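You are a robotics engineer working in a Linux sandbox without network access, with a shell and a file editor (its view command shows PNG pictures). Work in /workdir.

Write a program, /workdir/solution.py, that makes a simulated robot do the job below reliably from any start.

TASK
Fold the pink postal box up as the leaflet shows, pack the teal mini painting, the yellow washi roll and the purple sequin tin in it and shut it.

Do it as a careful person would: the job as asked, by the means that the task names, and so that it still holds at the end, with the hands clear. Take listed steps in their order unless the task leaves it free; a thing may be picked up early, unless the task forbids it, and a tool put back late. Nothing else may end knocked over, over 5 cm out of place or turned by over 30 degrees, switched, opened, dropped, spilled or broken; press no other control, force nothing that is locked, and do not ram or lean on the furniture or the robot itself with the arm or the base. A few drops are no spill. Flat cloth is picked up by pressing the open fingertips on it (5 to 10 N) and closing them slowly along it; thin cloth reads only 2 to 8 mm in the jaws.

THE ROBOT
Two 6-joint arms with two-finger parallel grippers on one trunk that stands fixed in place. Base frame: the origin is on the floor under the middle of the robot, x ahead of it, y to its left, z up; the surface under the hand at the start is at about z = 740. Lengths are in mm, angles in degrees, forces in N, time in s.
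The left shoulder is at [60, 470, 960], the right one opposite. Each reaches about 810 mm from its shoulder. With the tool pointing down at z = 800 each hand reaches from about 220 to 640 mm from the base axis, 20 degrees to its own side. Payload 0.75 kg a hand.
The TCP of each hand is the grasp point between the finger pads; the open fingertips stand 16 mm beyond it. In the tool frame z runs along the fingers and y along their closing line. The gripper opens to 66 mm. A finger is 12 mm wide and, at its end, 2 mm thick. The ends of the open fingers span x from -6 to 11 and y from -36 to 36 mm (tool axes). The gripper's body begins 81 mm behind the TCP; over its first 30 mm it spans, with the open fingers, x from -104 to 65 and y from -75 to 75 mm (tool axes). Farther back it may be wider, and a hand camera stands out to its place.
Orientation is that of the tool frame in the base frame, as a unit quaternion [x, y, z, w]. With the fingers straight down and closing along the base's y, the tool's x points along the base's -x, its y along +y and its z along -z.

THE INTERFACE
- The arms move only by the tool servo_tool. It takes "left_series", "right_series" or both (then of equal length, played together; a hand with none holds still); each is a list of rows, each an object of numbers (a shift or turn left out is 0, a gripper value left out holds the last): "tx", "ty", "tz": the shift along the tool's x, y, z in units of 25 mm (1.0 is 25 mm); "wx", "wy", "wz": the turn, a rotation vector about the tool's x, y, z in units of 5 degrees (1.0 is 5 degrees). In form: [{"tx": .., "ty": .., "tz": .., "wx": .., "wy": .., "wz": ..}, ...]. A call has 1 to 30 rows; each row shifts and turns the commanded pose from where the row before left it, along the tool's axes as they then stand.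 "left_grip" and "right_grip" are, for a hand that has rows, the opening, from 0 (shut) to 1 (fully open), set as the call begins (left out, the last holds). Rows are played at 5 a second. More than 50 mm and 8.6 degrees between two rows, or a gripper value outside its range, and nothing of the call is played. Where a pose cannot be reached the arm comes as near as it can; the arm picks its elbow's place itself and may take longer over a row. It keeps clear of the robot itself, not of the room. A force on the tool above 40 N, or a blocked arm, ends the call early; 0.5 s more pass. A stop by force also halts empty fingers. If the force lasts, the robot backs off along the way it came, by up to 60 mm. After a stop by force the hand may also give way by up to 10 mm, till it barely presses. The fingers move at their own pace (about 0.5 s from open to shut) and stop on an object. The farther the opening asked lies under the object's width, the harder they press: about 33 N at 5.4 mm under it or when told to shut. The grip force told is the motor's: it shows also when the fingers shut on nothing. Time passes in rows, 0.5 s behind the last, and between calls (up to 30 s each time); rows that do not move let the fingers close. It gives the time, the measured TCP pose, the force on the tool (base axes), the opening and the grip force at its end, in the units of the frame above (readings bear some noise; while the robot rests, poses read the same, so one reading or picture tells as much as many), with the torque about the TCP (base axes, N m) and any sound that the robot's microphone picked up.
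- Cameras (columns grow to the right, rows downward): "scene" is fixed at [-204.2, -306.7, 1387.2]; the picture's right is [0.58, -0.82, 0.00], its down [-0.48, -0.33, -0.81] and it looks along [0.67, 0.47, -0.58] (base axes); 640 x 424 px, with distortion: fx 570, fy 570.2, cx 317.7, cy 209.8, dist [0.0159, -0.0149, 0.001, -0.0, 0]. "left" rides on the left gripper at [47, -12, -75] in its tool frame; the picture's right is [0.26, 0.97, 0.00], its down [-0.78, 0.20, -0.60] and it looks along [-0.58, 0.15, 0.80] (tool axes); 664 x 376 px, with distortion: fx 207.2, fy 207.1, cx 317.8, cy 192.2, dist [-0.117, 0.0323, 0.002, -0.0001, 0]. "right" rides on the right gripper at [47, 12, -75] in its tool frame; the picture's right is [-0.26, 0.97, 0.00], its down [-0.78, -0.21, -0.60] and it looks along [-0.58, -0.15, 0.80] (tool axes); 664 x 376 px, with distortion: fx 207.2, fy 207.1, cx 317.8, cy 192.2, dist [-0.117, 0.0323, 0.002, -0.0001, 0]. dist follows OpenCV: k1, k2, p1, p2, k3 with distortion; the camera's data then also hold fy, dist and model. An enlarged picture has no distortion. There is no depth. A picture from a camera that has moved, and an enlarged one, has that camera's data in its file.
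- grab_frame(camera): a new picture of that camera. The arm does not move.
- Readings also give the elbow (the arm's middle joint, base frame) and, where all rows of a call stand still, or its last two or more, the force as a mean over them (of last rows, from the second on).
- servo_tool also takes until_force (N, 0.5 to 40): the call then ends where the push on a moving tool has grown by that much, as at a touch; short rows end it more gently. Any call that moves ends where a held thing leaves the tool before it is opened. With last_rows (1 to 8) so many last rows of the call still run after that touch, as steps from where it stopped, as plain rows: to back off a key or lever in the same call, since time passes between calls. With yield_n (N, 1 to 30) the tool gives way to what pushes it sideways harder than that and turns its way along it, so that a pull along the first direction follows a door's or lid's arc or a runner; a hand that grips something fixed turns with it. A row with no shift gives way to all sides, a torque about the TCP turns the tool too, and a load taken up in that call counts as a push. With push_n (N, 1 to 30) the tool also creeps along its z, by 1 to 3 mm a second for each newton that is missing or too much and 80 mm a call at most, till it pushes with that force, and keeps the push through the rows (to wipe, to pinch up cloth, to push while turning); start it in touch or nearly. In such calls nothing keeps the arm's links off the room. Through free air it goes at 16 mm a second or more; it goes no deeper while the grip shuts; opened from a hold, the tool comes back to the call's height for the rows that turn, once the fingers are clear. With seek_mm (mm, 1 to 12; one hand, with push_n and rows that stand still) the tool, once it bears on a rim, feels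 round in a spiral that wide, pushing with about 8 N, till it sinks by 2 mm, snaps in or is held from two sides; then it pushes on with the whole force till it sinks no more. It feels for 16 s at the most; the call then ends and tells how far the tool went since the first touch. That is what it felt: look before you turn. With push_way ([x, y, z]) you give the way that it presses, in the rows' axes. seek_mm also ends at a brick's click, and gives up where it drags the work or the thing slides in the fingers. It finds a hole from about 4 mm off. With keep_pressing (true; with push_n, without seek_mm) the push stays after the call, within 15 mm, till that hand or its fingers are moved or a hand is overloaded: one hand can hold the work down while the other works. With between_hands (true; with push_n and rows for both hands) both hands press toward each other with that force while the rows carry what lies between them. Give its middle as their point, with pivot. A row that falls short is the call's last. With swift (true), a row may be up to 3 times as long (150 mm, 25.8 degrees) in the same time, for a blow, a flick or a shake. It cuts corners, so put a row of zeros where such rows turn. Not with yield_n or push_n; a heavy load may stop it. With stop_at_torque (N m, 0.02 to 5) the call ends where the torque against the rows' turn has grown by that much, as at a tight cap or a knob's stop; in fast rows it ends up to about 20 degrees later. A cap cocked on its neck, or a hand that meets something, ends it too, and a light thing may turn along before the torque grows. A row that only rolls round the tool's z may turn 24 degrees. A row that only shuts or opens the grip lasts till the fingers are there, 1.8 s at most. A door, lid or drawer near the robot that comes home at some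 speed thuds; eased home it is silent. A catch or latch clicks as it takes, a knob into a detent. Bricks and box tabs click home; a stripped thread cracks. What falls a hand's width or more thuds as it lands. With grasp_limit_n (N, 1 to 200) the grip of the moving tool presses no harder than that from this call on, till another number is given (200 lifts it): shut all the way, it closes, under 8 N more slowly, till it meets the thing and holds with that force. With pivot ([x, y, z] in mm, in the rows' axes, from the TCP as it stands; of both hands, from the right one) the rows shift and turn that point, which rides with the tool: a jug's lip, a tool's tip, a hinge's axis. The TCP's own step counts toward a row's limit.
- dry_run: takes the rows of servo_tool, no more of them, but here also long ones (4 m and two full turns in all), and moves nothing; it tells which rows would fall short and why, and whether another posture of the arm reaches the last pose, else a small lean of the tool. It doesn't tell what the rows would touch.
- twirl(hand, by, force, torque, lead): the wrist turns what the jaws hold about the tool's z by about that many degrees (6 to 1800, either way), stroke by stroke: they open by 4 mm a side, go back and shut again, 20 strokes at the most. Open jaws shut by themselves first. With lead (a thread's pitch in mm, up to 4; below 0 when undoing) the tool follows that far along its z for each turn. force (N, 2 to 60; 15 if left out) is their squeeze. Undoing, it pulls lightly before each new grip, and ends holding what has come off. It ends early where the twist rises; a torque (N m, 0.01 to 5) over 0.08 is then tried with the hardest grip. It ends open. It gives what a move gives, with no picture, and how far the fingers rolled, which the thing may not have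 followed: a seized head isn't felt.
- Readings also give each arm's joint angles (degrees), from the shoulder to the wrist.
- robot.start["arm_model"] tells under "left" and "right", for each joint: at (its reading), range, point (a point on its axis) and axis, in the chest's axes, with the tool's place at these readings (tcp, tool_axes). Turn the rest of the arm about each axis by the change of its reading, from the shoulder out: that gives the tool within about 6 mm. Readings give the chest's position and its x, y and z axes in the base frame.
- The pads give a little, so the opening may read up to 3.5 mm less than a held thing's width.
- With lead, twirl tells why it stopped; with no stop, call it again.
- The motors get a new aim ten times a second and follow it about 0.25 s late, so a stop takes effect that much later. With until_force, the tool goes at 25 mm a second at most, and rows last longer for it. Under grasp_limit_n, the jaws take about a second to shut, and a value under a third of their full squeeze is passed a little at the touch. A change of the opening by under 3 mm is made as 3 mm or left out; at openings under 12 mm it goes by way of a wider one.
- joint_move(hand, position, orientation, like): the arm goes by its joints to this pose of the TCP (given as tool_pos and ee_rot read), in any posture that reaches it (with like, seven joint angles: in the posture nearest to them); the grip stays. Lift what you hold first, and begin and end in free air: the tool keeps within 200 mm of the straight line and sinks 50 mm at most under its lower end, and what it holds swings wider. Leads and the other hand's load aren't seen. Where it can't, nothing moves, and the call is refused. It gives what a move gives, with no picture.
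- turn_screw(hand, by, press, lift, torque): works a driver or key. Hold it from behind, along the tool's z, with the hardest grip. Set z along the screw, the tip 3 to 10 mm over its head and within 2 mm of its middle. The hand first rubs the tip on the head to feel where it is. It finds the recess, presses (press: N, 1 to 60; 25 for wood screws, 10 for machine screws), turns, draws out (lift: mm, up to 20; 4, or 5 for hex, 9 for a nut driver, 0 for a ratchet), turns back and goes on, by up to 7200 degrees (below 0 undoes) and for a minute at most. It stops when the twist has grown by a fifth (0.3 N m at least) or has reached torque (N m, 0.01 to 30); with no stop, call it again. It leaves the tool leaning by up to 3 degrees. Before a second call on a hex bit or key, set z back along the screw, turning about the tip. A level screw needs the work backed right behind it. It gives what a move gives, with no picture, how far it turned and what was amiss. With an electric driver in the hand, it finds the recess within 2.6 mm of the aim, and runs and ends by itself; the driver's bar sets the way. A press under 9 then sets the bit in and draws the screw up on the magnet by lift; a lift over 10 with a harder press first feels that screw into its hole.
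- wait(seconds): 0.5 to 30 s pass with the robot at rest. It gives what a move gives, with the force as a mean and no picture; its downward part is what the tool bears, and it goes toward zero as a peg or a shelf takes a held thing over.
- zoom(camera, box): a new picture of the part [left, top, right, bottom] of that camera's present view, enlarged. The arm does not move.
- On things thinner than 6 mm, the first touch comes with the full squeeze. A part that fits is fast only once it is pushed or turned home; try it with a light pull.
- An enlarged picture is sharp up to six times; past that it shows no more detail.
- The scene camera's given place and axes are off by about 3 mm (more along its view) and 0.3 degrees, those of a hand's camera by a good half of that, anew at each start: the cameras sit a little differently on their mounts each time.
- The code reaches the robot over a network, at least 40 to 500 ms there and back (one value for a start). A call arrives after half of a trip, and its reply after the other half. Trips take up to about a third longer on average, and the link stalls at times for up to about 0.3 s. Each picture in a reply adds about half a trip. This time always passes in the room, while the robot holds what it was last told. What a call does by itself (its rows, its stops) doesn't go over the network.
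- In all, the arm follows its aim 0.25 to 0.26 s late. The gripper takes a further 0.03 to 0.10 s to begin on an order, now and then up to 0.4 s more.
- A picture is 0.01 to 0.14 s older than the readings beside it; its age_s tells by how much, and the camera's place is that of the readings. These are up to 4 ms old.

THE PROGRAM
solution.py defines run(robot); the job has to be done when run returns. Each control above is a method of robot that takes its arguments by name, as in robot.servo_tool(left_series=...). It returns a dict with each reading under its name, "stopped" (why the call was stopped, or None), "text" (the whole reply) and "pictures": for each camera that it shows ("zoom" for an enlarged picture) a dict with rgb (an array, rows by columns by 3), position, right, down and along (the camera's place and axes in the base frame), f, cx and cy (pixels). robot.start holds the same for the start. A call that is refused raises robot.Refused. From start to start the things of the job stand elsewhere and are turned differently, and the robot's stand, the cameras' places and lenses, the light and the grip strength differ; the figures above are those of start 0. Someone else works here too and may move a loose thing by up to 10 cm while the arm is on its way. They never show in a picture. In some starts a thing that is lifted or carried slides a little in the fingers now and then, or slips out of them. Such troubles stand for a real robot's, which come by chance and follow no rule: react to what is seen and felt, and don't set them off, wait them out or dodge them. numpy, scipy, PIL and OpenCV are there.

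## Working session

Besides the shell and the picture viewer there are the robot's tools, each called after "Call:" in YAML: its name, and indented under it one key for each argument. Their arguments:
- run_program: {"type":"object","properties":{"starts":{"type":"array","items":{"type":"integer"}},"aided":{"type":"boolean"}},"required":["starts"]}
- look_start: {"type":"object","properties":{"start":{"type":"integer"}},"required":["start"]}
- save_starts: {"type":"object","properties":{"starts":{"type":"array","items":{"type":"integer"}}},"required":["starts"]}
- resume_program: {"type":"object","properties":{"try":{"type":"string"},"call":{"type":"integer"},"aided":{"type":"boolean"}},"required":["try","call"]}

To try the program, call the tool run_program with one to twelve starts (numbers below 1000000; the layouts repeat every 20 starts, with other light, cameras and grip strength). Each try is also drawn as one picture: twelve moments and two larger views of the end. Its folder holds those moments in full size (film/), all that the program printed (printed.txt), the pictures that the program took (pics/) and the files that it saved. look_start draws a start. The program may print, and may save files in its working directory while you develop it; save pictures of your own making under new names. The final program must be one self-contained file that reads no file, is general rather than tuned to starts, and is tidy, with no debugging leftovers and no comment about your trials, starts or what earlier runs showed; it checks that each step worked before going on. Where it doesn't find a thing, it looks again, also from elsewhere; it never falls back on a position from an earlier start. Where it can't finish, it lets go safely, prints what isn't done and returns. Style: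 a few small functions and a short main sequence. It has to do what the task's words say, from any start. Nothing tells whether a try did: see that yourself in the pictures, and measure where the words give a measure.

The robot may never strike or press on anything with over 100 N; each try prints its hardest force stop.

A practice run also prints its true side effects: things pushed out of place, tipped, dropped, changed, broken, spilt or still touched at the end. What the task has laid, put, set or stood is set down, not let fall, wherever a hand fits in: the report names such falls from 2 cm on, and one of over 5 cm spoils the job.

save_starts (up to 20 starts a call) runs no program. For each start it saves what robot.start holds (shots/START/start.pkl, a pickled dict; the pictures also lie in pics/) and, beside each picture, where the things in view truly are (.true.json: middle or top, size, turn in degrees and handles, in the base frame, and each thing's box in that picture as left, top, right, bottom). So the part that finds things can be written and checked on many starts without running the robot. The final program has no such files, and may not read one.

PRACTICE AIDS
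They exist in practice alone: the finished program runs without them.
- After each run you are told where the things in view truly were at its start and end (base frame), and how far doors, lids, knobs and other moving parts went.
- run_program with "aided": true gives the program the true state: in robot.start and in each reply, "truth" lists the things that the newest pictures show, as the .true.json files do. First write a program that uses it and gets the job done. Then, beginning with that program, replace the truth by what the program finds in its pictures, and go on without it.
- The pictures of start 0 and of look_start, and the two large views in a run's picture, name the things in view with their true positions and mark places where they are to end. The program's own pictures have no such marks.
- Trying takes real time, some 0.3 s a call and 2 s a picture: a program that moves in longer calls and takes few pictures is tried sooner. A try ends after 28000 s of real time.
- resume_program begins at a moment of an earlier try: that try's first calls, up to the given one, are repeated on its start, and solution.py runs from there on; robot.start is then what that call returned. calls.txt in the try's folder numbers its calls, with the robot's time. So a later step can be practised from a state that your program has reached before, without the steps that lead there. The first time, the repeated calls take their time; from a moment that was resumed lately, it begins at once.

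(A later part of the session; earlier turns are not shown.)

Call:
resume_program:
  try: "055_start8"
  call: 135
  aided: true

```text
start 8: the program ran to its end; ended at 422 s after 23 calls; force stops 0; side effects: order box front is still touched; order box inner is still touched; order box right side is still touched; picture: runs/057_start8/film.png
truly, at the start (base frame, mm): pink postal box middle [405.0, 254.0, 749.0], turned 0.0 degrees; teal mini painting middle [356.0, -155.0, 756.0], turned -39.0 degrees; pink postal box inside top [405.0, 256.0, 751.0], turned 0.0 degrees; yellow washi roll middle [383.0, -64.0, 756.0], turned -38.0 degrees; purple sequin tin middle [522.0, -116.0, 756.0], turned -164.0 degrees; pink postal box left side middle [299.0, 254.0, 749.0], turned to -0.0 degrees (shut 90.0, open 0.0); parcel project board middle [390.0, 261.0, 744.0], turned -90.0 degrees; pink postal box left front ear middle [300.0, 161.0, 749.0], turned to -0.0 degrees (shut 90.0, open 0.0); pink postal box front wall middle [406.0, 153.0, 749.0], turned to -0.0 degrees (shut 90.0, open 0.0); pink postal box wall top middle [406.0, 114.0, 749.0], turned to 0.0 degrees (shut 90.0, open 0.0); pink postal box inner wall middle [407.0, 76.0, 749.0], turned to 0.0 degrees (shut 90.0, open 0.0); pink postal box left back ear middle [298.0, 346.0, 749.0], turned to 0.0 degrees (shut 90.0, open 0.0); pink postal box back wall middle [405.0, 356.0, 749.0], turned to -0.0 degrees (shut 90.0, open 0.0); pink postal box right side middle [512.0, 255.0, 749.0], turned to -0.0 degrees (shut 90.0, open 0.0); pink postal box right front ear middle [513.0, 163.0, 749.0], turned to -0.0 degrees (shut 90.0, open 0.0); pink postal box right back ear middle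 [511.0, 348.0, 749.0], turned to 0.0 degrees (shut 90.0, open 0.0)
truly, at the end (base frame, mm): pink postal box middle [398.0, 62.0, 750.0], turned -2.0 degrees; teal mini painting middle [356.0, -155.0, 756.0], turned -39.0 degrees; pink postal box inside top [398.0, 64.0, 751.0], turned -2.0 degrees; yellow washi roll middle [383.0, -64.0, 756.0], turned -38.0 degrees; purple sequin tin middle [522.0, -116.0, 756.0], turned -164.0 degrees; pink postal box wall top middle [396.0, -2.0, 820.0], turned to 93.4 degrees (shut 90.0, open 0.0); pink postal box inner wall middle [396.0, 12.0, 787.0], turned to 70.1 degrees (shut 90.0, open 0.0); pink postal box front wall middle [396.0, -5.0, 785.0], turned to 89.2 degrees (shut 90.0, open 0.0); pink postal box right back ear middle [442.0, 124.0, 785.0], turned to 90.1 degrees (shut 90.0, open 0.0); pink postal box right side middle [470.0, 60.0, 785.0], turned to 89.5 degrees (shut 90.0, open 0.0); pink postal box left side middle [326.0, 64.0, 785.0], turned to 89.7 degrees (shut 90.0, open 0.0); pink postal box back wall middle [401.0, 164.0, 750.0], turned to 0.2 degrees (shut 90.0, open 0.0); pink postal box left back ear middle [358.0, 127.0, 785.0], turned to 89.9 degrees (shut 90.0, open 0.0); pink postal box right lid wing middle [496.0, 260.0, 750.0], turned to 1.3 degrees (shut 90.0, open 0.0); pink postal box lid middle [404.0, 260.0, 750.0], turned to -0.0 degrees (shut 90.0, open 0.0); parcel project board middle [390.0, 261.0, 744.0], turned -90.0 degrees
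truly, parts that move: pink postal box left side turns from 90 (shut) to 0 (open) degrees: -0 at the start, -0 to 89.7 on the way, 89.7 at the end; pink postal box left front ear turns from 90 (shut) to 0 (open) degrees: -0 at the start, -0 to 97.7 on the way, 89.6 at the end; pink postal box front wall turns from 90 (shut) to 0 (open) degrees: -0 at the start, -0.1 to 90.4 on the way, 89.2 at the end; pink postal box wall top turns from 90 (shut) to 0 (open) degrees: 0 at the start, 0 to 93.6 on the way, 93.4 at the end; pink postal box inner wall turns from 90 (shut) to 0 (open) degrees: 0 at the start, 0 to 70.1 on the way, 70.1 at the end; pink postal box left back ear turns from 90 (shut) to 0 (open) degrees: 0 at the start, 0 to 89.9 on the way, 89.9 at the end; pink postal box back wall turns from 90 (shut) to 0 (open) degrees: -0 at the start, -1.4 to 0.2 on the way, 0.2 at the end; pink postal box right side turns from 90 (shut) to 0 (open) degrees: -0 at the start, -0 to 89.5 on the way, 89.5 at the end
[141] pinch 1.7 | 406 264 749 y-1 t0 | Ln=89 Rf=88 efn=81 eff=84 ebn=90 ebf=90 [73.  30.2 49.7] [14.  1. -0.]
[143] under | 399 63 784 y-1 t16 | Ln=88 Rf=71 efn=81 eff=84 ebn=90 ebf=90
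[144] 45 | 395 58 750 y-1 t1 | Ln=85 Rf=88 efn=82 eff=85 ebn=90 ebf=90 F=46 T=10 I=9
MARK curl call 146
[147] 84 | 395 58 749 y-1 t0 | Ln=83 Rf=88 efn=89 eff=89 ebn=90 ebf=90 F=87 T=8 I=7
[148] 30 | 395 58 749 y-1 t0 | Ln=83 Rf=88 efn=93 eff=90 ebn=90 ebf=90 F=90 T=36 I=14
[149] 52 | 395 58 749 y-1 t0 | Ln=86 Rf=88 efn=98 eff=91 ebn=90 ebf=90 F=90 T=75 I=15
56.4 2.0 [ -7.4 -13.8   8.3] [ 1.   2.4 14.8]
[150] 60 | 395 58 749 y-1 t0 | Ln=87 Rf=88 efn=96 eff=91 ebn=90 ebf=90 F=90 T=68 I=40
44.5 2.6 [-0.8 -6.4  2.3] [-3.   2.8  1.4]
[152] 68 | 395 60 749 y-2 t0 | Ln=88 Rf=88 efn=92 eff=90 ebn=90 ebf=90 F=89 T=75 I=53
31.2 1.0 [3.9 7.6 5.2] [-1.2  1.4  2.7]
[154] 76 | 396 62 750 y-2 t0 | Ln=89 Rf=89 efn=90 eff=90 ebn=90 ebf=90 F=90 T=89 I=57
22.0 3.2 [ -9.5 -17.8   3. ] [-0.2 -0.3  2.5]
[155] 83 | 397 63 750 y-2 t1 | Ln=90 Rf=90 efn=90 eff=91 ebn=90 ebf=90 F=90 T=93 I=67
18.2 31.4 [ -6.7 -15.6   1.6] [-0.4  0.9  1.2]
[156] 90 | 398 62 750 y-2 t0 | Ln=90 Rf=90 efn=90 eff=90 ebn=90 ebf=90 F=89 T=94 I=70
END call 158 real 45 s
```

View /workdir/runs/057_start8/sheet.png

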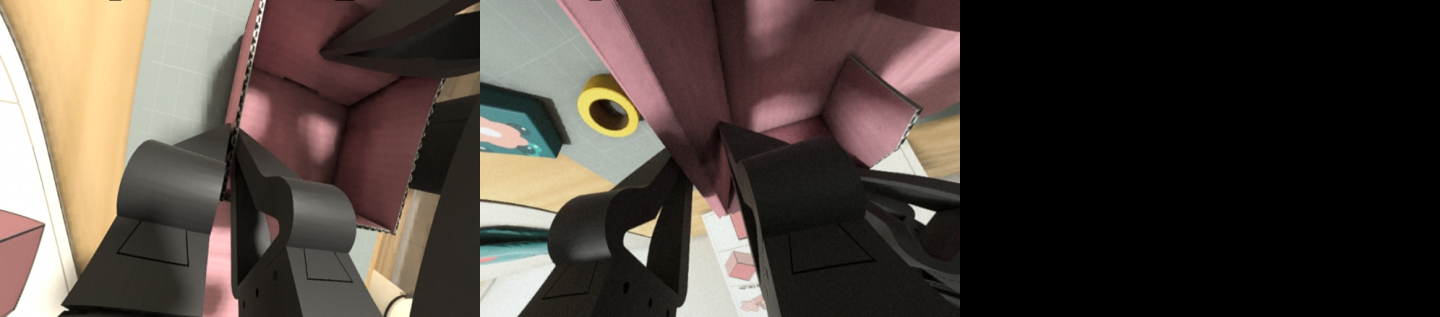

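```bash
cd /workdir; ls; ls dev; ls runs | tail -5; cd dev; wc -l *.py; cat mk.sh
```

```text
__pycache__
dev
pics
runs
shots
solution.py
start0
a_math.py
b_arm.py
c_rig.py
cal.pkl
d_cam.py
dbg.py
e1.py
e10.py
e11.py
e12.py
e13.py
e14.py
e15.py
e16.py
e17.py
e18.py
e19.py
e2.py
e20.py
e21.py
e22.py
e23.py
e24.py
e25.py
e26.py
e27.py
e28.py
e29.py
e3.py
e4.py
e5.py
e6.py
e7.py
e8.py
e9.py
e_blank.py
f_cal.py
fit0.py
g_box.py
h_fold.py
i_tray.py
kin.py
ld.py
lib0.py
mk.sh
t1.py
t10.py
t11.py
t12.py
t13.py
t2.py
t3.py
t4.py
t5.py
t6.py
t7.py
t8.py
t9.py
053_start8
054_start8
055_start8
056_start8
057_start8
  121 a_math.py
  123 b_arm.py
   83 c_rig.py
   58 d_cam.py
  112 dbg.py
   10 e1.py
   21 e10.py
   16 e11.py
   18 e12.py
   14 e13.py
   10 e14.py
   15 e15.py
   18 e16.py
   15 e17.py
   17 e18.py
   18 e19.py
   24 e2.py
   16 e20.py
   12 e21.py
   15 e22.py
   14 e23.py
   13 e24.py
    8 e25.py
    9 e26.py
    6 e27.py
    3 e28.py
   13 e29.py
   17 e3.py
   14 e4.py
   20 e5.py
   30 e6.py
   24 e7.py
   34 e8.py
   15 e9.py
  106 e_blank.py
   62 f_cal.py
   60 fit0.py
   63 g_box.py
   93 h_fold.py
   78 i_tray.py
   27 kin.py
    2 ld.py
   53 lib0.py
   19 t1.py
   25 t10.py
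   17 t11.py
   12 t12.py
   12 t13.py
   12 t2.py
   17 t3.py
   46 t4.py
   30 t5.py
   22 t6.py
   20 t7.py
   12 t8.py
   14 t9.py
 1758 total
#!/bin/bash
cd /workdir/dev; cat a_math.py b_arm.py c_rig.py d_cam.py e_blank.py f_cal.py $(ls g_*.py h_*.py i_*.py j_*.py k_*.py 2>/dev/null) dbg.py "$@" > ../solution.py; python3 -m py_compile ../solution.py
```

```bash
cd /workdir/dev; cat a_math.py b_arm.py c_rig.py
```

```text
"""Folds the pink postal box, packs the three things in it and shuts it."""
import re

import cv2
import numpy as np
from scipy.optimize import least_squares
from scipy.spatial.transform import Rotation

X, Y, Z = np.eye(3)


class Failed(Exception):
    """A step could not be done."""


# ---------------------------------------------------------------- geometry

def V(*values):
    return np.array(values, float)


def unit(v):
    return np.asarray(v, float) / np.linalg.norm(v)


def cos(deg):
    return np.cos(np.radians(deg))


def sin(deg):
    return np.sin(np.radians(deg))


def Rx(a):
    return np.array([[1, 0, 0], [0, cos(a), -sin(a)], [0, sin(a), cos(a)]])


def Ry(a):
    return np.array([[cos(a), 0, sin(a)], [0, 1, 0], [-sin(a), 0, cos(a)]])


def Rz(a):
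    return np.array([[cos(a), -sin(a), 0], [sin(a), cos(a), 0], [0, 0, 1]])


def turn(vector):
    """The rotation matrix of a rotation vector in degrees."""
    return cv2.Rodrigues(np.radians(np.asarray(vector, float)))[0]


def turn_of(R):
    return np.degrees(Rotation.from_matrix(R).as_rotvec())


def between(a, b, step, swing):
    """Poses from a (left out) to b, at most step mm and swing degrees apart."""
    w = turn_of(a[1].T @ b[1])
    n = int(max(1, np.ceil(np.linalg.norm(b[0] - a[0]) / step), np.ceil(np.linalg.norm(w) / swing)))
    return [(a[0] + (b[0] - a[0]) * k / n, a[1] @ turn(w * k / n)) for k in range(1, n + 1)]


DOWN = np.diag([-1.0, 1.0, -1.0])

# -------------------------------------------------------------- kinematics

SHOULDER = {"left": V(60, 470, 960), "right": V(60, -470, 960)}
UPPER_ARM, FOREARM, HAND, TIP = V(60, 0, 300), 300.0, 199.7, 16.0
JOINT_LOW, JOINT_HIGH = V(-175, -104, 2, -175, -105, -175), V(175, 70, 178, 175, 126, 175)


def links(hand, q):
    """Elbow, wrist, TCP and tool axes at the joint angles q."""
    upper = Rz(q[0]) @ Ry(q[1])
    fore = upper @ Ry(q[2])
    R = fore @ Rz(q[3]) @ Ry(q[4]) @ Rz(q[5])
    elbow = SHOULDER[hand] + upper @ UPPER_ARM
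    wrist = elbow + FOREARM * fore[:, 2]
    return elbow, wrist, wrist + HAND * R[:, 2], R


def forward(hand, q):
    return links(hand, q)[2:]


def inverse(hand, p, R, like=None):
    """Joint angles (elbow up) for a TCP pose; out of reach, those of the stretched arm."""
    d = p - HAND * R[:, 2] - SHOULDER[hand]
    upper, bend = np.linalg.norm(UPPER_ARM), np.degrees(np.arctan2(UPPER_ARM[0], UPPER_ARM[2]))
    span = min(np.linalg.norm(d), upper + FOREARM - 0.01)
    base = np.degrees(np.arctan2(d[1], d[0]))
    elbow = np.degrees(np.arccos((span ** 2 - upper ** 2 - FOREARM ** 2) / (2 * upper * FOREARM)))
    lift = np.degrees(np.arccos(unit(d)[2]) - np.arccos((span ** 2 + upper ** 2 - FOREARM ** 2) / (2 * span * upper)))
    M = (Rz(base) @ Ry(lift + elbow)).T @ R
    roll, pitch, spin = np.degrees([np.arctan2(M[1, 2], M[0, 2]), np.arccos(np.clip(M[2, 2], -1, 1)),
                                    np.arctan2(M[2, 1], -M[2, 0])])
    q = V(base, lift - bend, elbow + bend, roll, pitch, spin)
    if like is None:
        return q
    flipped = V(*q[:3], roll % 360 - 180, -pitch, spin % 360 - 180)
    return min(q, flipped, key=lambda c: np.abs(c - like).sum())


def weight_on(hand, q):
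    """Rough torque (N m) of the arm's own weight at each joint."""
    elbow, wrist, _, R = links(hand, q)
    out = V(cos(q[0]), sin(q[0]), 0)
    tool = 0.9 * 9.81e-3 * (R @ V(-8, 0, 85))
    fore = (Rz(q[0]) @ Ry(q[1] + q[2]))
    at_elbow = (tool + 1.3 * 9.81e-3 * (wrist - elbow)) @ out
    at_shoulder = at_elbow + 2.1 * 9.81e-3 * (elbow - SHOULDER[hand]) @ out
    moment = V(-tool[1], tool[0], 0)
    return V(0, at_shoulder, at_elbow, moment @ fore[:, 2], moment @ (fore @ Rz(q[3]))[:, 1], 0)


def push_torques(hand, q, force):
    """Torque (N m) at each joint while the fingertips push with this force."""
    def work(q):
        p, R = forward(hand, q)
        return (p + TIP * R[:, 2]) @ force / 1000

    return (V(*[work(q + 0.01 * step) for step in np.eye(6)]) - work(q)) / np.radians(0.01) if any(force) else np.zeros(6)


# -------------------------------------------------------------------- arms

# Errors of the readings: joint zeros, joint scales, sag under weight, base shift, base tilt, camera mount.
ERROR_MEAN = np.r_[np.zeros(6), -0.4, -0.6, -0.45, 0, 0, 0, 0, 0, -0.18, -0.2, -0.1, 0, np.zeros(11)]
ERROR_SPREAD = np.r_[2, 2, 2, 4, 4, 4, [0.3] * 6, 0.01, 0.05, 0.08, 0.2, 0.2, 0.01, 10, 10, 5, 0.2, 0.2,
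                     [1.5] * 3, [0.2] * 3]
MID_POSTURE = {"left": V(-40, 25, 100, 0, 55, -40), "right": V(55, 40, 75, 0, 55, 55)}
FRICTION = V(0.15, 1.1, 0.55, 0.25, 0.25, 0.25)
STIFFNESS = V(130, 200, 240, 60, 100, 30)


class Arm:
    """One arm: maps readings to true poses, and true poses to commands that make up for joint friction."""

    def __init__(self, name):
        self.name = name
        self.error = ERROR_MEAN.copy()
        self.q = None
        self.command = None
        self.lean = np.zeros(6)
        self.lags = []
        self.lag_fit = np.column_stack([np.zeros(6), np.zeros(6), FRICTION, np.zeros(6)])
        self.mid_weight = weight_on(name, MID_POSTURE[name])

    def read(self, reply):
        self.read_pose = (V(*reply[self.name + "_tool_pos"]),
                          Rotation.from_quat(reply[self.name + "_ee_rot"]).as_matrix())
        like = np.delete(V(*reply[self.name + "_joint angles"]), 2)
        if self.name == "left":
            like *= V(-1, 1, 1, -1, 1, -1)
        self.q = inverse(self.name, *self.read_pose, like)
        self.width = reply[self.name + "_width"]
        self.force = V(*reply[self.name + "_contact_force"])

    def joint_error(self, q, error):
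        return (error[:6] + error[6:12] * (q - MID_POSTURE[self.name]) / 100
                + error[12:18] * (weight_on(self.name, q) - self.mid_weight))

    def true_pose(self, q=None, error=None):
        """The fingertips' true place and the tool's true axes at the readings q."""
        q = self.q if q is None else q
        error = self.error if error is None else error
        p, R = forward(self.name, q + self.joint_error(q, error))
        tilt, shoulder = turn([*error[21:23], 0]), SHOULDER[self.name]
        return shoulder + error[18:21] + tilt @ (p + TIP * R[:, 2] - shoulder), tilt @ R

    def joints_for(self, pose, like=None):
        """The readings at which the fingertips truly have this pose."""
        tilt, shoulder = turn([*self.error[21:23], 0]), SHOULDER[self.name]
        R = tilt.T @ pose[1]
        q = inverse(self.name, shoulder + tilt.T @ (pose[0] - shoulder - self.error[18:21]) - TIP * R[:, 2], R, like)
        return q - self.joint_error(q - self.joint_error(q, self.error), self.error)

    def margin(self, poses):
        """The least angle that any joint has left to its end on a path; the stretched elbow counts as an end."""
        q, least = None, np.inf
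        for pose in poses:
            q = self.joints_for(pose, q)
            least = min(least, *(q - JOINT_LOW), *(JOINT_HIGH - q), q[2] - 14)
        return least

    def lag_terms(self, q, lean):
        load = weight_on(self.name, q) - self.mid_weight
        return np.column_stack([np.ones(6), load, lean, lean * load * V(0, 1, 1, 0, 0, 0)])

    def lag(self, q, lean):
        """By how much each joint trails its command when it was last driven the way of lean."""
        return np.sum(self.lag_fit * self.lag_terms(q, lean), axis=1)

    def learn_lag(self, before):
        """Refits the lag after a move through free air, trusting recent moves most."""
        lag = inverse(self.name, *self.command, self.q) - self.q
        slid = (np.abs(self.lean) > 0.99) & (np.abs(self.q - before) > 0.08)
        self.lags = self.lags[-60:] + [(self.lag_terms(self.q, self.lean), lag, slid, self.q)]
        terms, lags, used, places = (np.array(column) for column in zip(*self.lags))
        weights = used / (0.08 + 0.004 * np.abs(places - self.q).max(axis=1))[:, None]
        for j in range(6):
            prior = 1 / V(0.5, 0.15, 0.3 * FRICTION[j] + 0.05, 0.05)
            A = np.vstack([terms[:, j] * weights[:, j, None], np.diag(prior)])
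            b = np.r_[lags[:, j] * weights[:, j], prior * V(0, 0, FRICTION[j], 0)]
            self.lag_fit[j] = np.linalg.lstsq(A, b, rcond=None)[0]

    def rows(self, poses, press=0, way=-Z):
        """Servo rows that take the fingertips through these true poses, pressing down with press newtons."""
        rows, at = [], self.q
        for pose, force in zip(poses, np.broadcast_to(press, len(poses))):
            q = self.joints_for(pose, at)
            drive = np.abs(q - at) > 0.04
            torque = push_torques(self.name, q, force * way)
            self.lean = np.where(drive, np.sign(q - at), np.where(np.abs(torque) > 0.3, np.sign(torque), self.lean))
            at = np.where(drive, q, at)
            aim = forward(self.name, q + self.lag(q, self.lean) + np.degrees(torque / STIFFNESS))
            for p, R in between(self.command, aim, 48, 8.4):
                shift, spin = self.command[1].T @ (p - self.command[0]), turn_of(self.command[1].T @ R)
                rows.append(dict(zip(("tx", "ty", "tz", "wx", "wy", "wz"), map(float, [*shift / 25, *spin / 5]))))
                self.command = p, R
        return rows

    def true_view(self, view, q=None, error=None):
        """A hand camera's view with the camera where it truly is."""
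        q = self.q if q is None else q
        error = self.error if error is None else error
        (read_p, read_R), (tip, R) = forward(self.name, q), self.true_pose(q, error)
        mount = read_R.T @ (view.place - read_p) - TIP * Z + error[23:26]
        return view.at(tip + R @ mount, R @ turn(error[26:29]) @ read_R.T @ view.axes)

    def calibrate(self, sightings):
        """Fits the reading errors to (readings, view as told, view as it truly was, covariance) tuples."""
        floor = np.diag(V(0.4, 0.4, 0.4, 0.1, 0.1, 0.1) ** 2)
        weights = [np.linalg.inv(np.linalg.cholesky(cov + floor)) for *_, cov in sightings]

        def misfit(error):
            parts = [(error - ERROR_MEAN) / ERROR_SPREAD]
            for (q, told, real, _), weight in zip(sightings, weights):
                view = self.true_view(told, q, error)
                parts.append(weight @ np.r_[view.place - real.place, turn_of(view.axes @ real.axes.T)])
            return np.concatenate(parts)

        fit = least_squares(misfit, self.error, loss="soft_l1", f_scale=2.0, x_scale=ERROR_SPREAD)
        self.error = fit.x
        return np.sqrt(np.mean(fit.fun[len(fit.x):] ** 2))


class Rig:
    """The robot, moved in true poses."""

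    def __init__(self, robot):
        self.robot = robot
        self.arms = {name: Arm(name) for name in SHOULDER}
        self.note(robot.start)

    def note(self, reply):
        self.reply = reply
        for arm in self.arms.values():
            arm.read(reply)
        return reply

    def pose(self, hand):
        return self.arms[hand].true_pose()

    def swing(self, hand, pose):
        """A move by the joints through free air, after which the commanded pose is known exactly."""
        arm = self.arms[hand]
        p, R = forward(hand, arm.joints_for(pose))
        self.note(self.robot.joint_move(hand=hand, position=list(map(float, p)),
                                        orientation=list(map(float, Rotation.from_matrix(R).as_quat()))))
        arm.command = p, R

    def play(self, paths, free=True, press=0, way=-Z, width=None, slips=3, **options):
        """Runs the hands through their lists of poses together, and goes on where the jaws lose their load."""
        if width is not None:
            options.update({hand + "_grip": min(1.0, width / 66) for hand in paths})
        before = {hand: self.arms[hand].q for hand in paths}
        rows = {hand: self.arms[hand].rows(poses, press, way) for hand, poses in paths.items()}
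        count = max(map(len, rows.values()))
        for first in range(0, count, 30):
            series = {hand + "_series": (r + [{}] * (count - len(r)))[first:first + 30] for hand, r in rows.items()}
            self.note(self.robot.servo_tool(**series, **options))
            if self.reply["stopped"]:
                for hand in paths:
                    self.arms[hand].command = self.arms[hand].read_pose
                if "left the tool" not in self.reply["stopped"] or not slips:
                    raise Failed(self.reply["stopped"])
                done = (first + int(re.search(r"\d+", self.reply["stopped"] + " 1").group()) - 1) / count
                rest = {hand: poses[int(done * len(poses)):] for hand, poses in paths.items()}
                return self.play(rest, False, np.ravel(press)[int(done * np.size(press)):], way, None, slips - 1, **options)
            if "out of reach" in self.reply["text"]:
                raise Failed("a pose was out of reach")
        if free:
            for hand in paths:
                self.arms[hand].learn_lag(before[hand])

    def move(self, hand, *poses, step=20, swing=6, **options):
        """Straight lines through the poses."""
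        path = [self.pose(hand)]
        for pose in poses:
            path += between(path[-1], pose, step, swing)
        self.play({hand: path[1:]}, **options)

    def travel(self, hand, pose, height=880, **options):
        """Rises to a clear height, goes over by the joints and comes down to the pose."""
        arm, (here, R) = self.arms[hand], self.pose(hand)
        first, last = (V(*here[:2], max(here[2], height)), R), (V(*pose[0][:2], max(pose[0][2], height)), pose[1])
        a, b = arm.joints_for(first, arm.q), arm.joints_for(last)
        count = int(max(np.abs(b - a).sum() / 10, np.linalg.norm(last[0] - first[0]) / 35)) + 1
        over = [(first[0] + s * (last[0] - first[0]), arm.true_pose(a + s * (b - a))[1])
                for s in np.linspace(0, 1, count + 1)[1:]]
        self.play({hand: between((here, R), first, 25, 8) + over + between(last, pose, 20, 8)}, **options)

    def settle(self, hand, pose, within=0.8):
        """Repeats a pose till the fingertips are there."""
        for _ in range(4):
            if np.linalg.norm(self.pose(hand)[0] - pose[0]) < within:
                break
            self.move(hand, pose)

    def grip(self, hand, width, **options):
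        self.note(self.robot.servo_tool(**{hand + "_series": [{}] * 2, hand + "_grip": min(1.0, width / 66)}, **options))

    def picture(self, camera):
        return self.robot.grab_frame(camera=camera)["pictures"][camera]

    def zoom(self, camera, box):
        return self.robot.zoom(camera=camera, box=[int(b) for b in box])["pictures"]["zoom"]
```

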